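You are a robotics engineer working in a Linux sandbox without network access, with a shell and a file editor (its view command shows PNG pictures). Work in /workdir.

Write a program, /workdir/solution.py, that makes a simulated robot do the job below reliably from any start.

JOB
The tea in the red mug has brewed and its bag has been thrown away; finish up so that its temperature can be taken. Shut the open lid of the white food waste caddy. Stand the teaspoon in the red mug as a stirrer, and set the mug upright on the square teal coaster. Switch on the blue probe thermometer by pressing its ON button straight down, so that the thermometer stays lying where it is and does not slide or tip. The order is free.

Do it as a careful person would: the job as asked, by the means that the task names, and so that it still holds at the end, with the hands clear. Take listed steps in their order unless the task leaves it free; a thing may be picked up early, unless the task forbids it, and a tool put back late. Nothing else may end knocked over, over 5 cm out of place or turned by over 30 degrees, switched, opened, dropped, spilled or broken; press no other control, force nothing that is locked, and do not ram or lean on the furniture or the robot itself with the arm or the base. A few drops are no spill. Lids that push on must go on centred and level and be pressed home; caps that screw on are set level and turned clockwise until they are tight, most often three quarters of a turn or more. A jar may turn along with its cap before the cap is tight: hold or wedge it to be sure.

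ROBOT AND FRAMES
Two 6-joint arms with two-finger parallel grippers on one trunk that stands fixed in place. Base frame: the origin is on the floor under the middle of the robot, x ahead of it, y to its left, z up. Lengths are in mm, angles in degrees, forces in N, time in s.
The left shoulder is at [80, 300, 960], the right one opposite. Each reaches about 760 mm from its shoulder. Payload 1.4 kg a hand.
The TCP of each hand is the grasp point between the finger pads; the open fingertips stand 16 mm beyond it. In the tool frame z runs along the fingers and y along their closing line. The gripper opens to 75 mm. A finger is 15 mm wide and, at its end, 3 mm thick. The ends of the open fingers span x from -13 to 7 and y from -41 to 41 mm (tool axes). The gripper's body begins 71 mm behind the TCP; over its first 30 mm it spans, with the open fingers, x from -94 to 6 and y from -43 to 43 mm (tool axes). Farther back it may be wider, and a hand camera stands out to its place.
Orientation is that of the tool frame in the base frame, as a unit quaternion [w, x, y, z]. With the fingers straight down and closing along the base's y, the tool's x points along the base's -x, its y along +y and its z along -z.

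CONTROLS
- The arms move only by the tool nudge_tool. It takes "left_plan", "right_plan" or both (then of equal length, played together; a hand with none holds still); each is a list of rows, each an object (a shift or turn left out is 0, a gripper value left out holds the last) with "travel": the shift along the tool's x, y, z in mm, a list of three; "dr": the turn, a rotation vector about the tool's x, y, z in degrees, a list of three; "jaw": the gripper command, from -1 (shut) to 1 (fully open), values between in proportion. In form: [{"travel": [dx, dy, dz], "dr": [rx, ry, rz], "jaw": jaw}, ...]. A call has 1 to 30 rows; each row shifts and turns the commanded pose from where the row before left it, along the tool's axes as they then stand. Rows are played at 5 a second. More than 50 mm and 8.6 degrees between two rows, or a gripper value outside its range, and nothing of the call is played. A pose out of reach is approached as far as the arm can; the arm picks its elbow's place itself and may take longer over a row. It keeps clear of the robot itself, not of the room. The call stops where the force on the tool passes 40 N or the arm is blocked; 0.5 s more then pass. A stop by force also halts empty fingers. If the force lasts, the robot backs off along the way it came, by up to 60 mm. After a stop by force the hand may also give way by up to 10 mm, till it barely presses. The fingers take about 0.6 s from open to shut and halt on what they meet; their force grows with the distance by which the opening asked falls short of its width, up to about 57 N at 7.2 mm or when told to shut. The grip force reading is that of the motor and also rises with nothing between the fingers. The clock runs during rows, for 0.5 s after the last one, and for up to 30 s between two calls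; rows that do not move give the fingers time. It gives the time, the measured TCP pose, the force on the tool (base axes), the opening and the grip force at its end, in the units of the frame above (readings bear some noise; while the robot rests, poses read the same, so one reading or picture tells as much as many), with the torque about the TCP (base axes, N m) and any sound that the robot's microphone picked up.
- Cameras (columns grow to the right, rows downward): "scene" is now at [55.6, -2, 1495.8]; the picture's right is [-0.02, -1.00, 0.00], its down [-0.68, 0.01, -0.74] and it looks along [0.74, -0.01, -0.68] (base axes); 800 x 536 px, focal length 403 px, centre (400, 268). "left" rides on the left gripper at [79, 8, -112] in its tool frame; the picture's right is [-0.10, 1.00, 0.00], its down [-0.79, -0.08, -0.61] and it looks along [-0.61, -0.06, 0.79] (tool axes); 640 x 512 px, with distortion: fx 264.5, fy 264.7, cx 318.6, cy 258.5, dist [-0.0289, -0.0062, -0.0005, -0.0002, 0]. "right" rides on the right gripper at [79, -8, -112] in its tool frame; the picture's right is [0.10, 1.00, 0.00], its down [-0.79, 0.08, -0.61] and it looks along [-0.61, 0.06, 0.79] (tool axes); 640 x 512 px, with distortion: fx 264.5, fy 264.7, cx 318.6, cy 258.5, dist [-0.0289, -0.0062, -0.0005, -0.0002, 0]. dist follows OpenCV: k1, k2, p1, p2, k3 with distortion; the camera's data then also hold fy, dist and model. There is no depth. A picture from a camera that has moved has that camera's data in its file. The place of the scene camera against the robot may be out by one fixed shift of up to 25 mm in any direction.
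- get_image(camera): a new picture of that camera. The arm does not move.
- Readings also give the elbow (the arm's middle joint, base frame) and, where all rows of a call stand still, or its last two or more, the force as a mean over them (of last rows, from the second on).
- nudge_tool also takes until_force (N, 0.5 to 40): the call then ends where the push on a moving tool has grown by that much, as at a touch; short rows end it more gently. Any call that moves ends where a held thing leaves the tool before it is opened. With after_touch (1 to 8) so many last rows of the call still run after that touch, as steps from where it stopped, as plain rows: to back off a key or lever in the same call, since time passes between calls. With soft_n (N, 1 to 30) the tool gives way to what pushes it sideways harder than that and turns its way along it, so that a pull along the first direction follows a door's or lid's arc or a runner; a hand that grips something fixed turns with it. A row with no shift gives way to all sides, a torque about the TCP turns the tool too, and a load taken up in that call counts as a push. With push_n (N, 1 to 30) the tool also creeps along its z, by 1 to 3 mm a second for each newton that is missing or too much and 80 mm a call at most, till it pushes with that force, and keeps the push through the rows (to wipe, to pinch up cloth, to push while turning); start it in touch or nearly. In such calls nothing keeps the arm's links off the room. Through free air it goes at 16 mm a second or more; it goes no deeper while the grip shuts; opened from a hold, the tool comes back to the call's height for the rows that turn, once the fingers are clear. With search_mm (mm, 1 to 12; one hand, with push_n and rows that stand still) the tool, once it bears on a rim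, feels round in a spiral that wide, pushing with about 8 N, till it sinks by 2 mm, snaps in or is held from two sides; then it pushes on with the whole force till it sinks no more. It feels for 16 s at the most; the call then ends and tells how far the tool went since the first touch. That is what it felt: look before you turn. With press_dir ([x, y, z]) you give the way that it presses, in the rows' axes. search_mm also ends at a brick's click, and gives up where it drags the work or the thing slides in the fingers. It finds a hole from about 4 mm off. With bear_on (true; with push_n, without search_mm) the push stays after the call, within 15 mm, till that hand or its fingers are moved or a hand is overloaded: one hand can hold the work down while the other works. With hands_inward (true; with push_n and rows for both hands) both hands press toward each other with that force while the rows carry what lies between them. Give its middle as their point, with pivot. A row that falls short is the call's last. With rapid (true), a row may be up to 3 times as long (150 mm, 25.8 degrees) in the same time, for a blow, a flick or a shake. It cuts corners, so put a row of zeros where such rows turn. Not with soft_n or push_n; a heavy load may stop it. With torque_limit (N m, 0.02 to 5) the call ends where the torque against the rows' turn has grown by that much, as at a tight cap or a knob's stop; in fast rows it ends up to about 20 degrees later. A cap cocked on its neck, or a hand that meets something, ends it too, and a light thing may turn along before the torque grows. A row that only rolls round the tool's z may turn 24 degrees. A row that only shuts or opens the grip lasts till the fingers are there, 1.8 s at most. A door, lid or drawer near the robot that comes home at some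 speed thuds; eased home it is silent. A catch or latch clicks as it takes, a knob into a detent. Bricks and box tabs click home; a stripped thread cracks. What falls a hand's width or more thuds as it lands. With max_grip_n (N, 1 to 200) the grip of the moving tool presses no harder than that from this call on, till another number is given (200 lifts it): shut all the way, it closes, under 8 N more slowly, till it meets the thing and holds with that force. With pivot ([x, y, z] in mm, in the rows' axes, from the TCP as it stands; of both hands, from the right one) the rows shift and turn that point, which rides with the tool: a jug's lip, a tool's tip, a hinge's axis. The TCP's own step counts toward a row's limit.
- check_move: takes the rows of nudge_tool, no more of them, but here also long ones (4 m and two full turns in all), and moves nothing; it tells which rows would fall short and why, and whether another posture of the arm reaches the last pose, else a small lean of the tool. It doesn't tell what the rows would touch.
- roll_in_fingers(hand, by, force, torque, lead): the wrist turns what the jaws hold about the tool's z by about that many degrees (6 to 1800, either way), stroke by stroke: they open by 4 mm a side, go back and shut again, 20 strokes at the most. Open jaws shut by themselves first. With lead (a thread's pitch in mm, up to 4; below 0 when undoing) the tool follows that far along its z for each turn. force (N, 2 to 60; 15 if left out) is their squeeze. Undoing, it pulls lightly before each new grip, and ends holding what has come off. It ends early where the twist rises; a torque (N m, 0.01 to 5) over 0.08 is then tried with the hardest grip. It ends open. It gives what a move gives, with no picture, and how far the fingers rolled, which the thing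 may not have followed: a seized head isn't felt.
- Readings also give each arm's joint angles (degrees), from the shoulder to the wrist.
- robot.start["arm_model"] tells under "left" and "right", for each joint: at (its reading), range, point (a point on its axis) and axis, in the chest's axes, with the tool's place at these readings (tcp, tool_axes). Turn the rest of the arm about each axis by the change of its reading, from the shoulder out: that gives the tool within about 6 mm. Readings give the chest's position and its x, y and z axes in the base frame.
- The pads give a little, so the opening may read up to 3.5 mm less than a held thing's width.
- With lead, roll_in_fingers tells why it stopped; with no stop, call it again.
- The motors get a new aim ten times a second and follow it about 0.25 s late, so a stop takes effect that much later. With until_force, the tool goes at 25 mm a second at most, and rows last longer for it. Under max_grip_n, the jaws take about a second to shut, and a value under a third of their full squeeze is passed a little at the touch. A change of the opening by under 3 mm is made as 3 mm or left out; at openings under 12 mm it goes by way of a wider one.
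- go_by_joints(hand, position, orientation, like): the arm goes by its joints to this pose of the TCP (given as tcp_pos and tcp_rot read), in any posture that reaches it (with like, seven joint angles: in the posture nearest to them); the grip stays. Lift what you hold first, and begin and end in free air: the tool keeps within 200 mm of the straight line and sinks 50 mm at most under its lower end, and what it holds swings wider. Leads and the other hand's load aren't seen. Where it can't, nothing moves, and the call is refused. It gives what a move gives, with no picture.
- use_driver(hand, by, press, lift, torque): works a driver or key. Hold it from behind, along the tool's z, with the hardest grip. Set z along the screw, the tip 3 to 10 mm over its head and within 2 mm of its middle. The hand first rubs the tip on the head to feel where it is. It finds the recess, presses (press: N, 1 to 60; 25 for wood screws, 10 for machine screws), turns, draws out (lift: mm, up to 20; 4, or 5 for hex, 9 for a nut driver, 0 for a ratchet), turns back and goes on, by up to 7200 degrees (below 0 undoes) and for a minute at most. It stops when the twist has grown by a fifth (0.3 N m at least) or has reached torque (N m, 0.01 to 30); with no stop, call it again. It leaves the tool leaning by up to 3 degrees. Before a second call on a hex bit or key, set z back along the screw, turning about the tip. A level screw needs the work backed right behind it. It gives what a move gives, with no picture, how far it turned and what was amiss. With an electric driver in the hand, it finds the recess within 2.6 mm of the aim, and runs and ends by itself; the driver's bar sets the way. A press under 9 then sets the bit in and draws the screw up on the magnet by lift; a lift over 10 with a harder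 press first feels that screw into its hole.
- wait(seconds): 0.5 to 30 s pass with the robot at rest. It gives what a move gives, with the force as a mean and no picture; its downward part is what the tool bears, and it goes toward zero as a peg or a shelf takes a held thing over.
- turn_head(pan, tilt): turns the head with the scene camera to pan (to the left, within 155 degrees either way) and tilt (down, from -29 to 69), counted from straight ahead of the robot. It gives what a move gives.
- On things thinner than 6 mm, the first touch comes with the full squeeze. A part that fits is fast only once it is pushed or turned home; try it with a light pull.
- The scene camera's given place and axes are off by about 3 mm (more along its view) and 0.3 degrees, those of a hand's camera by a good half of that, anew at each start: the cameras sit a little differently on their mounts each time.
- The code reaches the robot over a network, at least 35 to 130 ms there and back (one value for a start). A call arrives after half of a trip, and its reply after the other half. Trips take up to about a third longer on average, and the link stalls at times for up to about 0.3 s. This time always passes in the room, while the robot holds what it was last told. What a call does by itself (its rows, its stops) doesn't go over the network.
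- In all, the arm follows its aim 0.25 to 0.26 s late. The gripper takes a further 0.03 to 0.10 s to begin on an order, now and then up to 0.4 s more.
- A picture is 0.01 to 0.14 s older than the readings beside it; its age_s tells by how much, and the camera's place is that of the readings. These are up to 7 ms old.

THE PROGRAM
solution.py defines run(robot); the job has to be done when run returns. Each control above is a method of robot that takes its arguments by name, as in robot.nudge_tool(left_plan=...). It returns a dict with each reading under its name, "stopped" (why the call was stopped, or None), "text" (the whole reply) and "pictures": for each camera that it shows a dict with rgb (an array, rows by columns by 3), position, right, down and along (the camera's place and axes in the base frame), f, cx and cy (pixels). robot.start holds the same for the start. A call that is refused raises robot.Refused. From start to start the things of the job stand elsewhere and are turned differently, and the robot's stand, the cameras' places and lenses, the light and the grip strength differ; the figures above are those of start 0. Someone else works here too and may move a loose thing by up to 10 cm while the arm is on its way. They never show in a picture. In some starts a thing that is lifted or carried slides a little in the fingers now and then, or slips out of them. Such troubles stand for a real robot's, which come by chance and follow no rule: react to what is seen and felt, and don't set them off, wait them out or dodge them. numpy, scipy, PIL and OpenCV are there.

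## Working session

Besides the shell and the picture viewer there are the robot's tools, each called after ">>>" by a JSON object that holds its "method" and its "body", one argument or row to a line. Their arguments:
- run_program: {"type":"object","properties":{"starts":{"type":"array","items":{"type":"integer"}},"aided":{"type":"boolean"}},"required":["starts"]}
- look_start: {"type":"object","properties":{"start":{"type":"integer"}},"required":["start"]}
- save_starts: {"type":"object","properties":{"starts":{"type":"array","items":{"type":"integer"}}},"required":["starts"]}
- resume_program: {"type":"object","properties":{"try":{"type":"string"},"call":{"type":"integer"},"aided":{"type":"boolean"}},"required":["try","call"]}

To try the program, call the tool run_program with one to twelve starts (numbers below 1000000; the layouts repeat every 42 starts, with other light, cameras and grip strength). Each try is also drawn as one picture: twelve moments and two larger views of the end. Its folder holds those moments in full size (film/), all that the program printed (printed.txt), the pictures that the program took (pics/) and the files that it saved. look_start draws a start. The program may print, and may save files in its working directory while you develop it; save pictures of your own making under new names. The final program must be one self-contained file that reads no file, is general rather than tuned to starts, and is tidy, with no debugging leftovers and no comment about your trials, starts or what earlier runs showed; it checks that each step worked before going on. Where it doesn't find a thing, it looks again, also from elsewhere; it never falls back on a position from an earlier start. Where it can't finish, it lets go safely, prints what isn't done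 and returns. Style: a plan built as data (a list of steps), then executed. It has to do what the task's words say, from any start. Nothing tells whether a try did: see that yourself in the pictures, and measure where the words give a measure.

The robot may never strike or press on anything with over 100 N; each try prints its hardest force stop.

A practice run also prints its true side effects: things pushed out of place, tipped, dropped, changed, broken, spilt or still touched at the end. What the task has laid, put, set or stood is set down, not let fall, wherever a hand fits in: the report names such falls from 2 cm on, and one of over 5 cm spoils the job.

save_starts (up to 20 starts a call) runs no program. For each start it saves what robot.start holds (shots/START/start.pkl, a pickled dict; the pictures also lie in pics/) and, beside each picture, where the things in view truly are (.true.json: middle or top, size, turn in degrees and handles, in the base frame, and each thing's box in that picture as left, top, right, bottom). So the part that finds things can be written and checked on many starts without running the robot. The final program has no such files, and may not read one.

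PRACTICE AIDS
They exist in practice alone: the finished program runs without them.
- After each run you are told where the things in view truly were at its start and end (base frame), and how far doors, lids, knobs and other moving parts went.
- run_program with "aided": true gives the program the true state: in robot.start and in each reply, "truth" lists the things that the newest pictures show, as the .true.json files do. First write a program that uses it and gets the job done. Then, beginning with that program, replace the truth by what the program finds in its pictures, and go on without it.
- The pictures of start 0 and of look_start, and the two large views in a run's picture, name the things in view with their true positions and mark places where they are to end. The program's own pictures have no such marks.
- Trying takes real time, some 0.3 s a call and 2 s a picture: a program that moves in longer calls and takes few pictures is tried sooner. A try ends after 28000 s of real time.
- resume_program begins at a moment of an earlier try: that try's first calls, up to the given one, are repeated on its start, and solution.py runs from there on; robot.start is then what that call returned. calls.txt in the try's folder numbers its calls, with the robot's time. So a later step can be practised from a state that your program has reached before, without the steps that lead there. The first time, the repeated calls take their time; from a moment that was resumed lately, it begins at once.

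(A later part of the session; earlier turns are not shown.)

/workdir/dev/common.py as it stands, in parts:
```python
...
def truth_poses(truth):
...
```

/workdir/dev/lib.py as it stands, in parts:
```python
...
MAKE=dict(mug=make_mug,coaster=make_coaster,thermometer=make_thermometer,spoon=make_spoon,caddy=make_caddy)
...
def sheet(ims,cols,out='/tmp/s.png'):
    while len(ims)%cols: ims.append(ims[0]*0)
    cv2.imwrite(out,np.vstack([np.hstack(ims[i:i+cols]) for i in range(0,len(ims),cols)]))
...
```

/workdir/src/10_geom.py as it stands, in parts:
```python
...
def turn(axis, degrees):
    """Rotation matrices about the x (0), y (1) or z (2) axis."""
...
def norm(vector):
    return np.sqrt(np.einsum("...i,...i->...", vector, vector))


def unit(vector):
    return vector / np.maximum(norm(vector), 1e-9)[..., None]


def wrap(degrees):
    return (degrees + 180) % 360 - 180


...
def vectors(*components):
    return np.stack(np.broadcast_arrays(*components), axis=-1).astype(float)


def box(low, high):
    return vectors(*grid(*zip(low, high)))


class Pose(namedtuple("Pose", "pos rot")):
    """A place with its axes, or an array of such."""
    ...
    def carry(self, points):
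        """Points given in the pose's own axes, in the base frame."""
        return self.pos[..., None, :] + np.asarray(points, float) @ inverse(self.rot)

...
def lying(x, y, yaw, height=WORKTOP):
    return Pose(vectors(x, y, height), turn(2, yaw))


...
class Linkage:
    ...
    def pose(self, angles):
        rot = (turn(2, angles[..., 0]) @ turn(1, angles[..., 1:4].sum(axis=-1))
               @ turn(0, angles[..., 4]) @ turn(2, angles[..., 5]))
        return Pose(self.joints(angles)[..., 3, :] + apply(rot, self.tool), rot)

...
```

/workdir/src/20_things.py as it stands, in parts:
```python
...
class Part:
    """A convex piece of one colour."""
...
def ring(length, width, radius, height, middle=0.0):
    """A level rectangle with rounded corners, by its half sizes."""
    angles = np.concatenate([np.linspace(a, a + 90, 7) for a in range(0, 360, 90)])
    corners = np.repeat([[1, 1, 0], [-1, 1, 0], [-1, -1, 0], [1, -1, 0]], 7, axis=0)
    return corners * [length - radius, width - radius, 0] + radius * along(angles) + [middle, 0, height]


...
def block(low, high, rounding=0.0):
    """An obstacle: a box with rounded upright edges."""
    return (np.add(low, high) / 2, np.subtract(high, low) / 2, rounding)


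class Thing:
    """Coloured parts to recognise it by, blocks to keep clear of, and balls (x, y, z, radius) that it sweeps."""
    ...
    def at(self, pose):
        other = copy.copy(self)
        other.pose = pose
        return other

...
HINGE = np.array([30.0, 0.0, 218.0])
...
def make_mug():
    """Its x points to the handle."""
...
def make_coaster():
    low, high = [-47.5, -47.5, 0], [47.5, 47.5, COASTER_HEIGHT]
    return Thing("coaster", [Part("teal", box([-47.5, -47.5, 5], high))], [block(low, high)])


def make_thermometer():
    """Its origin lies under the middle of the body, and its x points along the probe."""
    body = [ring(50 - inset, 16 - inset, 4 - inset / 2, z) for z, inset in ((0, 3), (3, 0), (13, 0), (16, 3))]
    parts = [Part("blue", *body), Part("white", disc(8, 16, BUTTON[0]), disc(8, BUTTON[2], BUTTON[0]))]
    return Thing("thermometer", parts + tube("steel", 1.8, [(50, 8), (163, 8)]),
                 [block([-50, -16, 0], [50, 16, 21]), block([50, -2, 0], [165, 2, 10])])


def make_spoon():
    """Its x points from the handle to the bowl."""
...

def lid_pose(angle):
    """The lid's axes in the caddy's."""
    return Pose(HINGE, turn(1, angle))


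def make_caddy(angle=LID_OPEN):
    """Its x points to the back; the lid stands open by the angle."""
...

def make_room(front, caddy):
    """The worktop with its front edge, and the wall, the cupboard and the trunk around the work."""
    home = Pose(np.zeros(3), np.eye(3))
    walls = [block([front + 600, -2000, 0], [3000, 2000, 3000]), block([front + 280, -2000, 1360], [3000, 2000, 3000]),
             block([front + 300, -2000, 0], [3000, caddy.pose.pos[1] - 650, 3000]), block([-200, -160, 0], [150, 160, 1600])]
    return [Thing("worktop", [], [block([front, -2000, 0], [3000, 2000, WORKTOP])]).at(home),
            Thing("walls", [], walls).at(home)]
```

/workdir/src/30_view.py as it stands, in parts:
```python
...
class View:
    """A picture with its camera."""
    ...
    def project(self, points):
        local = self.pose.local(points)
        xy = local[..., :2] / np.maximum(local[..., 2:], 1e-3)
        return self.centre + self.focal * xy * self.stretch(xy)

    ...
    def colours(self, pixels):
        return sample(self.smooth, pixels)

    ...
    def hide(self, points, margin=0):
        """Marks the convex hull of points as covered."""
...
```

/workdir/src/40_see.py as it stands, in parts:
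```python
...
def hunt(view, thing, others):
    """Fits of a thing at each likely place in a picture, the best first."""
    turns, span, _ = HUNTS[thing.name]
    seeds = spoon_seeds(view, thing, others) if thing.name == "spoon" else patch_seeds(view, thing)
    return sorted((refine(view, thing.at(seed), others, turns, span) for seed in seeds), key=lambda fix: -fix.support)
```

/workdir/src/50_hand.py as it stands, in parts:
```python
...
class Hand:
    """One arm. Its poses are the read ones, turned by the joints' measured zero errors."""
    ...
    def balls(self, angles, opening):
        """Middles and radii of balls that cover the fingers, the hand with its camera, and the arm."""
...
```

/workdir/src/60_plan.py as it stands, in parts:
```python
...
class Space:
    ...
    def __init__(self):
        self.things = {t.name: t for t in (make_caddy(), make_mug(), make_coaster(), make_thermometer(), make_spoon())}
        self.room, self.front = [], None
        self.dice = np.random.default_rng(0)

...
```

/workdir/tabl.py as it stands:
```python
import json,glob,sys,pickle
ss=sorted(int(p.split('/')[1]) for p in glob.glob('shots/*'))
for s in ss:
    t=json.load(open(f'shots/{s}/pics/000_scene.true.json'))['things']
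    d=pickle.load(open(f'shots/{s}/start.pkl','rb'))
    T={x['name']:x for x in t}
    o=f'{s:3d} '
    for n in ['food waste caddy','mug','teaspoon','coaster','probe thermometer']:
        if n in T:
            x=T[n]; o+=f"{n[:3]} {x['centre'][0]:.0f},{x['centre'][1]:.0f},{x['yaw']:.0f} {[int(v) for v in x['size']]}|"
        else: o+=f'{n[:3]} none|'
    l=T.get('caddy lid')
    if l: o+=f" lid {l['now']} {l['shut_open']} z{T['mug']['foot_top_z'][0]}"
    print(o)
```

```bash
cd /workdir && cat dev/common.py dev/c1.py dev/lib.py dev/t_scene.py dev/t_fit.py; python3 tabl.py | head -60
```

```text
import pickle
np.set_printoptions(precision=1,suppress=True,linewidth=160)
def truth_poses(truth):
    out={}
    for t in truth:
        n=t['name']; c=np.array(t['centre'],float)
        if n=='mug':
            c=c-19.5*along(t['yaw']); out['mug']=(c[0],c[1],t['yaw'],t['foot_top_z'][0],t['tilt'])
        if n=='probe thermometer': c=c-57.5*along(t['yaw'])
        if n in('coaster','teaspoon','probe thermometer'):
            out[{'teaspoon':'spoon','probe thermometer':'thermometer'}.get(n,n)]=(c[0],c[1],t['yaw'],t['foot_top_z'][0],t['tilt'])
        if n=='food waste caddy': out['caddy']=(c[0],c[1],t['yaw']+90,t['foot_top_z'][0],t['tilt'])
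        if n=='caddy lid': out['lid']=t['now']; out.setdefault('caddy',(t['pivot'][0]-30,t['pivot'][1],0,900,0))
    return out
def pack(view):
    d={k:v for k,v in view.__dict__.items() if k in('focal','centre','radial')}
    d['pose']=tuple(view.pose); d['rgb']=cv2.imencode('.png',view.rgb)[1]; d['clear']=cv2.imencode('.png',view.clear)[1]; return d
def unpack(d):
    h,w=cv2.imdecode(d['clear'],0).shape
    v=View(dict(rgb=cv2.imdecode(d['rgb'],1),right=[1,0,0],down=[0,1,0],along=[0,0,1],position=[0,0,0],f=1,cx=0,cy=0))
    v.focal,v.centre,v.radial=d['focal'],d['centre'],d['radial']; v.pose=Pose(*d['pose']); v.clear=cv2.imdecode(d['clear'],0); return v
def park_pose(h): return Pose(np.array([260,440.*h.sign,1060]),aimed(35*h.sign,20))
def run(robot):
    S=Space(); log=[]; H=[Hand(robot,'right'),Hand(robot,'left')]
    for h in H:
        s=h.sign; seen=[]
        h.go(Pose(np.array([300,s*300,1030.]),aimed(0,15)),30)
        for hd,pi,ro in [(-s*15,45,0),(-s*25,55,s*45),(-s*5,35,-s*45)]:
            h.go(Pose(np.array([400,s*270,1080.]),aimed(hd,pi,ro)),30); v=h.look(); w,n=room_turn(v); seen.append((h.here,from_vector(w)@h.pose().rot))
        print(h.calibrate(seen),h.errors); h.go(park_pose(h),30)
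    robot.turn_head(pan=0,tilt=45); r=robot.get_image(camera='scene'); T=truth_poses(r['truth']); T={**truth_poses(robot.start['truth']),**T}
    log.append(('scene',None,pack(View(r['pictures']['scene'])),T))
    for n,t in S.things.items(): t.pose=lying(*T[n][:4])
    S.front=T['caddy'][0]-285; S.room=make_room(S.front,S.things['caddy']); last=None
    for n,d,st,k in [('thermometer',220,65,1),('coaster',230,55,1),('mug',280,50,2),('mug',200,20,1),('spoon',210,70,2),('caddy',380,25,3),('caddy',250,0,1)]:
        avoid=[]
        for i in range(k):
            h,p=S.vantage(H,S.things[n].corners(),d,st,avoid)
            if last and last is not h: S.travel(last,park_pose(last))
            last=h; S.travel(h,p); v=h.look(); avoid.append(v.pose.pos); log.append((h.side,n,pack(v),T))
    S.travel(h,park_pose(h)); pickle.dump(log,open('log.pkl','wb'))
import glob,pickle,json,sys,time
for f in sorted(glob.glob('/workdir/src/*.py')): exec(compile(open(f).read(),f,'exec'))
exec(open('/workdir/dev/common.py').read())
MAKE=dict(mug=make_mug,coaster=make_coaster,thermometer=make_thermometer,spoon=make_spoon,caddy=make_caddy)
def draw(im,view,thing,col=(0,255,255),s=1,off=(0,0)):
    eye=thing.pose.local(view.pose.pos)
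    for p in thing.parts:
        for e in p.outline(eye):
            q=(view.project(thing.pose.carry(e))+.5-off)*s-.5
            if np.abs(q).max()<5000: cv2.line(im,tuple((q[0]*16).astype(int)),tuple((q[1]*16).astype(int)),col,1,cv2.LINE_AA,4)
def crop(view,thing,size=380,others=(),gamma=.7,pad=1.25,lines=True):
    q=view.project(thing.corners()); q=np.clip(q,-50,850); c=(q.min(0)+q.max(0))/2; r=(q.max(0)-q.min(0)).max()/2*pad; s=size/(2*r); off=c-r
    M=np.array([[s,0,(.5-off[0])*s-.5],[0,s,(.5-off[1])*s-.5]])
    im=cv2.warpAffine((255*(view.rgb[...,::-1]/255.)**gamma).astype(np.uint8),M,(size,size),flags=cv2.INTER_CUBIC)
    if lines: draw(im,view,thing,(0,255,255),s,off)
    for o in others: draw(im,view,o,(255,0,255),s,off)
    return im
def sheet(ims,cols,out='/tmp/s.png'):
    while len(ims)%cols: ims.append(ims[0]*0)
    cv2.imwrite(out,np.vstack([np.hstack(ims[i:i+cols]) for i in range(0,len(ims),cols)]))
def label(im,t): cv2.putText(im,t,(3,13),0,.42,(0,255,0)); return im
exec(open('/workdir/dev/lib.py').read())
rng=eval(sys.argv[1])
for s in rng:
    st=pickle.load(open(f'shots/{s}/start.pkl','rb')); T=truth_poses(json.load(open(f'shots/{s}/pics/000_scene.true.json'))['things'])
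    class R: start=st
    v=View(st['pictures']['scene'])
    for side in('left','right'):
        h=Hand(R,side); m,r=h.balls(h.here,75)
        for c,q in zip(m,r): v.hide(c+q*1.1*unit(box([-1]*3,[1]*3)),3)
    oth=[]; o=f'{s:2d} '; t=time.time()
    for n in('mug','caddy','coaster','thermometer','spoon'):
        th=MAKE[n](); F=hunt(v,th,oth)
        if not F: o+=f'|{n[:3]} none'; continue
        f=F[0]; e=f.pose.pos-lying(*T[n][:4]).pos; y=wrap(f.pose.yaw-T[n][2]); y=wrap(y*4)/4 if n=='coaster' else y
        sec=max([g.support for g in F if norm(g.pose.pos-f.pose.pos)>25]+[0])
        o+=f'|{n[:3]} {e[0]:3.0f},{e[1]:3.0f},{y:4.0f} {f.support:.2f}/{sec:.2f} '
        oth.append(th.at(f.pose))
    print(o,'edge %.0f'%(front_edge(v)-T['caddy'][0]+285),'%.1fs'%(time.time()-t),flush=True)
exec(open('/workdir/dev/lib.py').read())
ims=[]; want=sys.argv[1].split(',')
for s in (7,17,19,22,30):
    for cam,n,d,T in pickle.load(open(f'runs/011_start{s}/log.pkl','rb'))[1:]:
        if n not in want: continue
        v=unpack(d); th=MAKE[n]().at(lying(*T[n][:4])); oth=[MAKE[m]().at(lying(*T[m][:4])) for m in ('mug','caddy') if m!=n]
        t=time.time(); P,sc=search(v,th,oth,[0],16,2); f=snap(v,th.at(P[0]),oth,[30,30,12,.4,.4,10])
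        print(s,cam,n,'err',f.pose.pos-th.pose.pos,'yaw %.1f sup %.2f n %d'%(wrap(f.pose.yaw-th.pose.yaw),f.support,f.seen),f.doubt[[0,1,2,5]],'cam',v.pose.pos.round(),'%.2fs'%(time.time()-t))
        ims.append(label(crop(v,th.at(f.pose),int(sys.argv[2]),pad=1.0),f'{s} {cam}'))
sheet(ims,1920//int(sys.argv[2]))
  0 foo 660,200,-90 [186, 134, 215]|mug 643,-1,-178 [117, 78, 92]|tea 402,82,111 [134, 28, 9]|coa 537,-219,155 [95, 95, 6]|pro 427,-207,81 [215, 32, 16]| lid 75.0 [0.0, 75.0] z900.0
  1 foo 660,300,-90 [186, 134, 215]|mug 607,-5,71 [117, 78, 92]|tea 466,67,143 [134, 28, 9]|coa 643,-228,-83 [95, 95, 6]|pro 432,-161,-126 [215, 32, 16]| lid 75.0 [0.0, 75.0] z900.0
  2 foo 710,150,-90 [186, 134, 215]|mug 534,-42,46 [117, 78, 92]|tea 526,79,162 [134, 28, 9]|coa 723,-271,-129 [95, 95, 6]|pro 483,-273,-104 [215, 32, 16]| lid 75.0 [0.0, 75.0] z900.0
  3 foo 660,250,-90 [186, 134, 215]|mug 661,-84,162 [117, 78, 92]|tea 488,111,-42 [134, 28, 9]|coa 650,-289,14 [95, 95, 6]|pro 476,-250,-66 [215, 32, 16]| lid 75.0 [0.0, 75.0] z900.0
  4 foo 660,200,-90 [186, 134, 215]|mug 684,20,161 [117, 78, 92]|tea 433,-21,-150 [134, 28, 9]|coa 636,-284,78 [95, 95, 6]|pro 481,-314,-68 [215, 32, 16]| lid 75.0 [0.0, 75.0] z900.0
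  5 foo 660,200,-90 [186, 134, 215]|mug 634,-41,-167 [117, 78, 92]|tea 432,138,-22 [134, 28, 9]|coa 605,-207,-110 [95, 95, 6]|pro 451,-225,86 [215, 32, 16]| lid 75.0 [0.0, 75.0] z900.0
  6 foo 660,200,-90 [186, 134, 215]|mug 706,-37,-15 [117, 78, 92]|tea 423,69,121 [134, 28, 9]|coa 540,-173,172 [95, 95, 6]|pro 450,-198,-94 [215, 32, 16]| lid 75.0 [0.0, 75.0] z900.0
  7 foo 710,250,-90 [186, 134, 215]|mug 710,94,-176 [117, 78, 92]|tea 453,20,120 [134, 28, 9]|coa 699,-172,59 [95, 95, 6]|pro 541,-139,-88 [215, 32, 16]| lid 75.0 [0.0, 75.0] z900.0
  8 foo 660,100,-90 [186, 134, 215]|mug 539,-226,-34 [117, 78, 92]|tea 451,28,99 [134, 28, 9]|coa 687,-209,7 [95, 95, 6]|pro 402,-378,-97 [215, 32, 16]| lid 75.0 [0.0, 75.0] z900.0
  9 foo 660,150,-90 [186, 134, 215]|mug 649,-180,-106 [117, 78, 92]|tea 514,-95,-172 [134, 28, 9]|coa 628,-397,149 [95, 95, 6]|pro 428,-323,-116 [215, 32, 16]| lid 75.0 [0.0, 75.0] z900.0
 10 foo 660,200,-90 [186, 134, 215]|mug 571,-114,3 [117, 78, 92]|tea 553,51,16 [134, 28, 9]|coa 667,-311,49 [95, 95, 6]|pro 436,-297,-55 [215, 32, 16]| lid 75.0 [0.0, 75.0] z900.0
 11 foo none|mug 584,-193,-1 [117, 78, 92]|tea 426,-104,89 [134, 28, 9]|coa 723,-272,-97 [95, 95, 6]|pro 486,-436,-123 [215, 32, 16]| lid 75.0 [0.0, 75.0] z900.0
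 12 foo 660,150,-90 [186, 134, 215]|mug 690,-90,47 [117, 78, 92]|tea 488,-56,63 [134, 28, 9]|coa 687,-337,-23 [95, 95, 6]|pro 464,-350,-82 [215, 32, 16]| lid 75.0 [0.0, 75.0] z900.0
 13 foo 660,150,-90 [186, 134, 215]|mug 558,-50,105 [117, 78, 92]|tea 457,74,-90 [134, 28, 9]|coa 578,-246,-26 [95, 95, 6]|pro 431,-341,-104 [215, 32, 16]| lid 75.0 [0.0, 75.0] z900.0
 14 foo 660,200,-90 [186, 134, 215]|mug 657,-22,113 [117, 78, 92]|tea 429,122,110 [134, 28, 9]|coa 670,-298,73 [95, 95, 6]|pro 497,-205,119 [215, 32, 16]| lid 75.0 [0.0, 75.0] z900.0
 15 foo 660,200,-90 [186, 134, 215]|mug 608,47,-173 [117, 78, 92]|tea 473,30,92 [134, 28, 9]|coa 576,-181,135 [95, 95, 6]|pro 419,-195,-102 [215, 32, 16]| lid 75.0 [0.0, 75.0] z900.0
 16 foo 660,250,-90 [186, 134, 215]|mug 629,30,-94 [117, 78, 92]|tea 511,32,62 [134, 28, 9]|coa 626,-307,119 [95, 95, 6]|pro 459,-205,-113 [215, 32, 16]| lid 75.0 [0.0, 75.0] z900.0
 17 foo 660,300,-90 [186, 134, 215]|mug 523,117,117 [117, 78, 92]|tea 391,89,-90 [134, 28, 9]|coa 696,-163,-83 [95, 95, 6]|pro 477,-119,-178 [215, 32, 16]| lid 75.0 [0.0, 75.0] z900.0
 18 foo 660,200,-90 [186, 134, 215]|mug 616,-34,-180 [117, 78, 92]|tea 484,45,-47 [134, 28, 9]|coa 638,-213,90 [95, 95, 6]|pro 498,-250,-69 [215, 32, 16]| lid 75.0 [0.0, 75.0] z900.0
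 19 foo 710,250,-90 [186, 134, 215]|mug 758,44,-58 [117, 78, 92]|tea 605,71,160 [134, 28, 9]|coa 701,-297,96 [95, 95, 6]|pro 507,-223,-90 [215, 32, 16]| lid 75.0 [0.0, 75.0] z900.0
 20 foo 660,250,-90 [186, 134, 215]|mug 559,33,-28 [117, 78, 92]|tea 403,17,117 [134, 28, 9]|coa 674,-124,-42 [95, 95, 6]|pro 451,-179,166 [215, 32, 16]| lid 75.0 [0.0, 75.0] z900.0
 21 foo 660,200,-90 [186, 134, 215]|mug 644,-60,8 [117, 78, 92]|tea 493,74,-17 [134, 28, 9]|coa 617,-244,-155 [95, 95, 6]|pro 476,-228,-75 [215, 32, 16]| lid 75.0 [0.0, 75.0] z900.0
 22 foo 710,350,-90 [186, 134, 215]|mug 728,167,93 [117, 78, 92]|tea 600,119,-168 [134, 28, 9]|coa 743,-64,-55 [95, 95, 6]|pro 491,-40,48 [215, 32, 16]| lid 75.0 [0.0, 75.0] z900.0
 23 foo 660,250,-90 [186, 134, 215]|mug 595,15,93 [117, 78, 92]|tea 452,-11,150 [134, 28, 9]|coa 663,-300,-157 [95, 95, 6]|pro 476,-173,45 [215, 32, 16]| lid 75.0 [0.0, 75.0] z900.0
 24 foo 660,200,-90 [186, 134, 215]|mug 523,-18,-152 [117, 78, 92]|tea 403,-83,77 [134, 28, 9]|coa 617,-234,-150 [95, 95, 6]|pro 427,-311,-104 [215, 32, 16]| lid 75.0 [0.0, 75.0] z900.0
 25 foo 660,200,-90 [186, 134, 215]|mug 657,-38,-44 [117, 78, 92]|tea 419,27,-99 [134, 28, 9]|coa 691,-319,29 [95, 95, 6]|pro 500,-197,158 [215, 32, 16]| lid 75.0 [0.0, 75.0] z900.0
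 26 foo 660,150,-90 [186, 134, 215]|mug 559,-85,66 [117, 78, 92]|tea 431,3,89 [134, 28, 9]|coa 716,-281,-63 [95, 95, 6]|pro 510,-334,-107 [215, 32, 16]| lid 75.0 [0.0, 75.0] z900.0
 27 foo 660,250,-90 [186, 134, 215]|mug 610,47,-89 [117, 78, 92]|tea 498,143,-1 [134, 28, 9]|coa 594,-135,86 [95, 95, 6]|pro 442,-164,-96 [215, 32, 16]| lid 75.0 [0.0, 75.0] z900.0
 28 foo 660,200,-90 [186, 134, 215]|mug 640,18,-125 [117, 78, 92]|tea 490,139,110 [134, 28, 9]|coa 639,-176,-55 [95, 95, 6]|pro 472,-319,-72 [215, 32, 16]| lid 75.0 [0.0, 75.0] z900.0
 29 foo 710,200,-90 [186, 134, 215]|mug 724,-114,-46 [117, 78, 92]|tea 549,175,29 [134, 28, 9]|coa 695,-267,-124 [95, 95, 6]|pro 472,-185,-92 [215, 32, 16]| lid 75.0 [0.0, 75.0] z900.0
 30 foo 660,300,-90 [186, 134, 215]|mug 592,-53,45 [117, 78, 92]|tea 436,8,29 [134, 28, 9]|coa 695,-242,9 [95, 95, 6]|pro 472,-177,-13 [215, 32, 16]| lid 75.0 [0.0, 75.0] z900.0
 31 foo 660,200,-90 [186, 134, 215]|mug 662,27,-12 [117, 78, 92]|tea 509,60,-52 [134, 28, 9]|coa 696,-293,-112 [95, 95, 6]|pro 495,-196,72 [215, 32, 16]| lid 75.0 [0.0, 75.0] z900.0
```

```bash
cd /workdir && cat dev/e6.py dev/e5.py dev/e4.py dev/exp_common.py | head -420
```

```text
def lid(robot,cam='left'):
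    T=truth(robot,cam); l=T.get('caddy lid'); c=T.get('food waste caddy'); return (l and (l['now'],l['pivot']), c and (c['centre'],c['yaw'],c['tilt']))
def run(robot):
    T={t['name']:t for t in robot.start['truth']}
    piv=np.array(T['caddy lid']['pivot']); h=Hand(robot,'left'); calib(h); h.set_jaws(0)
    corner=np.array([-17,0,122.]); hd=bearing(piv-h.linkage.base); touch=np.array([9,0,6.])
    def P(b,pitch,lift=0):
        R=aimed(hd,pitch); return piv+turn(1,-b)@corner+UP*lift-R@touch,R
    for p0 in range(70,110,2):
        if h.linkage.slack(h.angles(*P(0,p0,14)))>3: break
    print('pitch',p0)
    p,R=P(0,p0,14); jgo(h,p-along(hd)*170,R); h.look(); h.go(p-along(hd)*60,R); h.settle(p-along(hd)*60,R); h.look(); h.go(p,R,step=10); print(h.settle(p,R)); h.look()
    h.go(*P(0,p0,0),step=4); st(h,'touch'); h.exert(-UP*3); st(h,'press'); print(P(0,p0)[0],lid(robot))
    for b in range(8,80,8):
        q=P(b,p0-b*.3); h.go(*q,step=6); st(h,b); print(q[0],lid(robot))
    h.exert(UP*0); p,R=h.pose(); h.go(p-along(hd)*30+UP*10,R); h.go(p-along(hd)*30+UP*80,R); print(lid(robot,'scene'))
    for p0 in range(30,110,2):
        R=aimed(hd,p0); g=piv+[-62,0,52]-R@[7,0,14]
        if h.linkage.slack(h.angles(g+UP*25,R))>3: break
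    print('pitch',p0,g)
    h.go(g+UP*25,R); h.settle(g+UP*25,R); h.go(g-UP*3,R,step=5); st(h,'top')
    for f in (2,4,6,9,12): h.exert(-UP*f); st(h,f); print(lid(robot))
    h.exert(UP*0,rows=4); h.go(g+UP*30,R); jgo(h,np.array([380,300,1100.]),aimed(0,40)); print(lid(robot,'scene'))
def sps(robot,cam='scene'):
    m=truth(robot,cam).get('teaspoon'); return (m['centre'],m['yaw'],m['tilt'],m['foot_top_z']) if m else None
def run(robot):
    T={t['name']:t for t in robot.start['truth']}; log=[]
    cy=T['food waste caddy']['centre']; cy=np.array([cy[0],cy[1],0])
    h=Hand(robot,'right'); calib(h)
    for p,R in [(cy+[-110,-330,1170],aimed(60,55)),(cy+[-150,-260,1230],aimed(50,60))]:
        print(h.linkage.slack(h.angles(p,R))); jgo(h,p,R); log.append(h.look())
    jgo(h,np.array([330,-350,1060.]),aimed(-10,30))
    h=Hand(robot,'left'); calib(h); sp=T['teaspoon']; c=np.array(sp['centre']); y=sp['yaw']; c[2]=900
    for al in (0,-10,-20,-28):
        R=aimed(y+180,-al); low=np.array([[7,0,14],[2,0,16],[-5,0,15]])@R.T; low=low[np.argmin(low[:,2])]
        g=c-along(y)*46-low
        if h.linkage.slack(h.angles(g+UP*25,R))>3: break
    print('alpha',al)
    h.set_jaws(26); jgo(h,g+UP*70,aimed(y+180,20-al)); h.go(g+UP*20,R); h.settle(g+UP*20,R); h.look()
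    h.go(g+UP*5,R,step=4); h.settle(g+UP*5,R); st(h,'over')
    h.go(g-UP*3,R,step=3); st(h,'down'); h.exert(-UP*2); st(h,'press'); h.exert(-UP*3); st(h,'press'); print(g); h.look()
    h.set_jaws(0,rows=4); st(h,'shut'); print(sps(robot,'left'))
    h.exert(UP*0); h.go(g+UP*30,R,step=6); st(h,'up'); print(sps(robot,'left'))
    S=R.T@along(y); tipT=R.T@(c+along(y)*67+UP*7-g); print(S,tipT)
    mug=T['mug']; m=np.array(mug['centre'])-19.5*along(mug['yaw']); m[2]=907
    hd=bearing(m-h.linkage.base); R2=aimed(hd,90-al-14); P=lambda z:m-along(hd)*12+UP*z-R2@tipT
    jgo(h,g+UP*110,aimed(y+180,30-al)); jgo(h,P(120)-along(hd)*60,R2); st(h,'turned'); h.go(P(105),R2); h.settle(P(105),R2); h.look(); print(sps(robot))
    for z in (40,5,-3,-10): h.go(P(z),R2,step=8); h.settle(P(z),R2,tries=1); st(h,z); print(P(z),sps(robot))
    h.look(); h.set_jaws(26); print(sps(robot)); h.go(P(35)-along(hd)*50,R2,step=10); print(sps(robot,'left'))
    jgo(h,np.array([380,300,1060.]),aimed(0,40)); print(sps(robot))
    pickle.dump(([v.__dict__ for v in log],T),open('log.pkl','wb'))
def mugs(robot,cam='right'):
    m=truth(robot,cam).get('mug'); return (m['centre'],m['yaw'],m['tilt'],m['foot_top_z']) if m else None
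def run(robot):
    h=Hand(robot,'right'); calib(h); log=[]
    T={t['name']:t for t in robot.start['truth']}
    mug=T['mug']; c=np.array(mug['centre'])-19.5*along(mug['yaw']); c[2]=900; hd=mug['yaw']+180
    for p,R in [(c+UP*95-along(hd)*130+along(hd-90)*60,aimed(hd+20,50)),(c+UP*90-along(hd)*70+along(hd-90)*130,aimed(hd+45,55))]:
        jgo(h,p,R); log.append(h.look())
    R=aimed(hd,58); g=c+UP*66-along(hd)*65
    h.set_jaws(36); jgo(h,g-R[:,2]*55,R); h.settle(g-R[:,2]*55,R); log.append(h.look())
    h.go(g,R,step=6); print(h.pose()[0]-g,h.settle(g,R)); st(h,'at grasp')
    h.set_jaws(0,rows=4); st(h,'shut'); print(mugs(robot))
    g,R=h.pose(); h.exert(UP*4.8,rows=5); st(h,'loaded'); print(mugs(robot))
    h.go(g+UP*20,R,step=5); st(h,'up'); print(h.settle(g+UP*20,R)); st(h,'up'); print(mugs(robot))
    h.reply=robot.wait(seconds=15); st(h,'waited'); print(mugs(robot))
    h.go(g+UP*20+along(hd-90)*100,turn(2,-8)@R,step=12); st(h,'side'); print(mugs(robot))
    h.go(g+UP*20,R,step=12); st(h,'back'); print(mugs(robot))
    h.go(g,R,step=4); st(h,'down'); h.exert(UP*0,rows=5); st(h,'unloaded'); print(mugs(robot))
    h.set_jaws(30); st(h,'open'); h.go(g-R[:,2]*55,R,step=8); print(mugs(robot))
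    jgo(h,np.array([380,-300,1060.]),aimed(0,30))
    h=Hand(robot,'left'); calib(h); sp=T['teaspoon']; c=np.array(sp['centre']); y=sp['yaw']
    h.set_jaws(75)
    for p,R in [(c+UP*55+along(y)*-60,aimed(y+180,20)),(c+UP*30+along(y+90)*50,aimed(y+90,20)),(c+UP*30+along(y-90)*50,aimed(y-90,20)),(c+UP*70+along(y+90)*-80,aimed(y+90,60)),(c+UP*70+along(y-90)*-80,aimed(y-90,60)),(c+UP*55+along(y)*60,aimed(y,20))]:
        if h.linkage.slack(h.angles(p,R))>2: jgo(h,p+UP*0,R); log.append(h.look())
    pickle.dump(([v.__dict__ for v in log],T),open('log.pkl','wb'))

import pickle
np.set_printoptions(precision=1,suppress=True,linewidth=160)
def st(h,tag=''):
    p,R=h.pose(); snd=[(k,v) for k,v in h.reply.items() if 'sound' in k or 'hear' in k]
    print(tag,h.reply['t'],p,'F',h.reading('ft_force'),'w',h.opening,h.reading('finger_force'),'bias',h.aim-h.here(),h.reply['stopped'] or '',snd or '')
def truth(robot,cam='scene'):
    return {t['name']:t for t in robot.get_image(camera=cam)['truth']}
def jgo(h,pos,rot):
    a0=h.here(); a1=h.angles(pos,rot)
    n=int(max(np.abs(a1-a0).max()/5,norm(pos-h.pose()[0])/30))+1
    h.follow([a0+(a1-a0)*(i+1)/n for i in range(n)])
def calib(h):
    s=1 if h.side=='left' else -1; S=[]
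    h.go(np.array([300,s*300,1030.]),aimed(0,15))
    for hd,pi,ro in [(-s*15,45,0),(-s*25,55,s*45),(-s*5,35,-s*45)]:
        h.go(np.array([400,s*270,1080.]),aimed(hd,pi,ro)); v=h.look(); w,n=room_turn(v); S.append((h.here(),from_vector(w)@h.pose()[1]))
    r=h.calibrate(S); print('calib',h.errors,r)
```

View /workdir/start0/pics/000_scene.png

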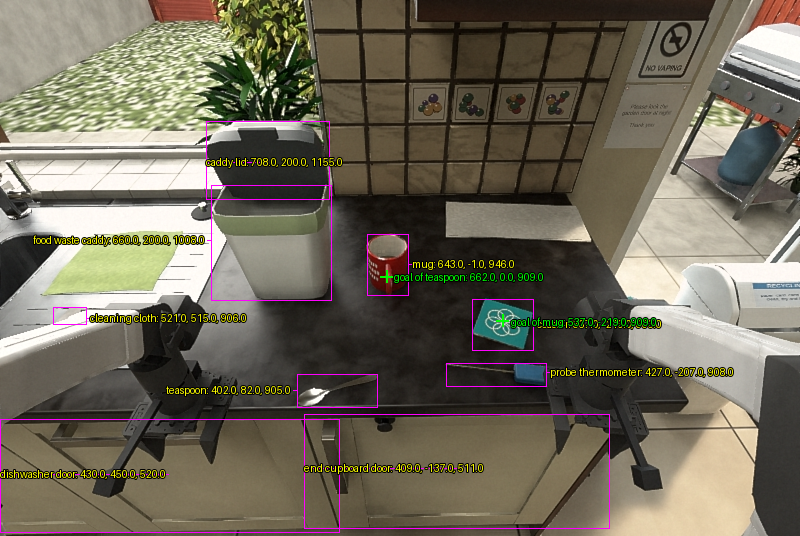

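```bash
cd /workdir && python3 - <<'EOF'
import re
p='src/20_things.py'; s=open(p).read()
a=s.index('def lid_pose(angle):'); b=s.index('def make_room')
s=s[:a]+'''def make_caddy():
    """Its x points to the back."""
    parts = [Part("white", ring(50, 74, 16, 0), ring(63, 89, 25, 176)),
             Part("green", ring(64, 91, 26, 176), ring(67, 93, 26, 215)),
             Part("inside", ring(64, 90, 24, 214), ring(64, 90, 24, 215.1))]
    return Thing("caddy", parts, [block([-58, -83, 0], [58, 83, 100], 18), block([-67, -93, 100], [67, 93, 218], 18)])


def make_lid():
    """Its origin lies on the hinge, and its tab points along -x."""
    parts = [Part("grey", ring(66, 93, 30, 0, -30), ring(62, 94, 30, 29, -30), ring(59, 76, 27, 56, -30)),
             Part("white", ring(57, 63, 10, 49, -36), ring(53, 60, 10, 60, -36)),
             Part("grey", box([-118, -27, 0], [-95, 27, 11]))]
    return Thing("lid", parts, [block([-96, -94, 0], [36, 94, 60], 20), block([-118, -27, 0], [-95, 27, 11])])


def lid_pose(angle):
    """The lid's axes in the caddy's, when it stands open by the angle."""
    return Pose(HINGE, turn(1, angle))


'''+s[b:]
open(p,'w').write(s)
p='src/60_plan.py'; s=open(p).read()
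s=s.replace('''        self.things = {t.name: t for t in (make_caddy(), make_mug(), make_coaster(), make_thermometer(), make_spoon())}
''','''        things = make_mug(), make_caddy(), make_lid(), make_coaster(), make_thermometer(), make_spoon()
        self.things = {thing.name: thing for thing in things}
''')
open(p,'w').write(s)
p='dev/lib.py'; s=open(p).read()
s=s.replace("caddy=make_caddy)","caddy=make_caddy,lid=make_lid)")
open(p,'w').write(s)
EOF
cat > dev/t_scene.py <<'EOF'
exec(open('/workdir/dev/lib.py').read())
def load(s):
    st=pickle.load(open(f'shots/{s}/start.pkl','rb')); T=truth_poses(json.load(open(f'shots/{s}/pics/000_scene.true.json'))['things'])
    class R: start=st
    v=View(st['pictures']['scene'])
    for side in('left','right'):
        h=Hand(R,side); m,r=h.balls(h.here,75)
        for c,q in zip(m,r): v.hide(c+q*1.1*unit(box([-1]*3,[1]*3)),3)
    return v,T
if __name__=='__main__' and len(sys.argv)>1:
  for s in eval(sys.argv[1]):
    v,T=load(s); oth=[]; o=f'{s:2d} '; t=time.time()
    for n in sys.argv[2].split(','):
        th=MAKE[n](); F=hunt(v,th,oth)
        if not F: o+=f'|{n[:3]} none'; continue
        f=F[0]; e=f.pose.pos-lying(*T[n][:4]).pos; y=wrap(f.pose.yaw-T[n][2]); y=wrap(y*4)/4 if n=='coaster' else y
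        sec=max([g.support for g in F if norm(g.pose.pos-f.pose.pos)>25]+[0])
        o+=f'|{n[:3]} {e[0]:3.0f},{e[1]:3.0f},{y:4.0f} {f.support:.2f}/{sec:.2f} '
        oth.append(th.at(f.pose))
    print(o,'%.1fs'%(time.time()-t),flush=True)
EOF
cat > /tmp/a.py <<'EOF'
import sys; sys.argv=sys.argv[:1]
exec(open('/workdir/dev/t_scene.py').read())
ims=[]
for s in range(32):
    v,T=load(s); c=lying(*T['caddy'][:4])
    px=v.project(c.carry(vectors(-66,np.linspace(-50,50,9),195))); 
    hsv=cv2.cvtColor(v.colours(px[None]).astype(np.float32),cv2.COLOR_RGB2HSV)[0]
    print(s,np.median(hsv,0).round(2).tolist(),end=' ')
    if s in(28,16,22,5): ims.append(cv2.resize(v.rgb[80:440,130:650,::-1],None,fx=1.5,fy=1.5))
sheet(ims,2)
EOF
python3 /tmp/a.py
```

```text
0 [72.95999908447266, 0.28999999165534973, 119.73999786376953] 1 [70.0999984741211, 0.2800000011920929, 131.80999755859375] 2 [73.44999694824219, 0.25999999046325684, 110.20999908447266] 3 [79.5199966430664, 0.27000001072883606, 130.9199981689453] 4 [79.83000183105469, 0.23000000417232513, 116.06999969482422] 5 [63.54999923706055, 0.2199999988079071, 107.13999938964844] 6 [89.52999877929688, 0.23000000417232513, 119.4800033569336] 7 [65.01000213623047, 0.30000001192092896, 130.47000122070312] 8 [67.0199966430664, 0.27000001072883606, 115.1500015258789] 9 [61.599998474121094, 0.27000001072883606, 103.19999694824219] 10 [83.20999908447266, 0.27000001072883606, 114.5199966430664] 11 [82.30999755859375, 0.25999999046325684, 105.98999786376953] 12 [78.80999755859375, 0.23999999463558197, 107.80000305175781] 13 [79.58000183105469, 0.25999999046325684, 145.2100067138672] 14 [98.51000213623047, 0.2199999988079071, 107.12000274658203] 15 [70.86000061035156, 0.2800000011920929, 103.20999908447266] 16 [70.37000274658203, 0.2800000011920929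, 97.37999725341797] 17 [79.05000305175781, 0.25, 126.13999938964844] 18 [89.61000061035156, 0.2199999988079071, 128.17999267578125] 19 [75.13999938964844, 0.25999999046325684, 111.2300033569336] 20 [86.75, 0.20999999344348907, 105.81999969482422] 21 [65.38999938964844, 0.28999999165534973, 105.98999786376953] 22 [78.8499984741211, 0.23999999463558197, 120.2699966430664] 23 [70.47000122070312, 0.23999999463558197, 117.58000183105469] 24 [64.81999969482422, 0.3100000023841858, 102.22000122070312] 25 [73.91999816894531, 0.2800000011920929, 118.38999938964844] 26 [76.3499984741211, 0.28999999165534973, 112.2300033569336] 27 [78.98999786376953, 0.23999999463558197, 107.0199966430664] 28 [74.52999877929688, 0.3199999928474426, 107.4800033569336] 29 [66.91000366210938, 0.25999999046325684, 118.44999694824219] 30 [59.9900016784668, 0.28999999165534973, 88.5999984741211] 31 [71.66999816894531, 0.23999999463558197, 84.76000213623047] 
```

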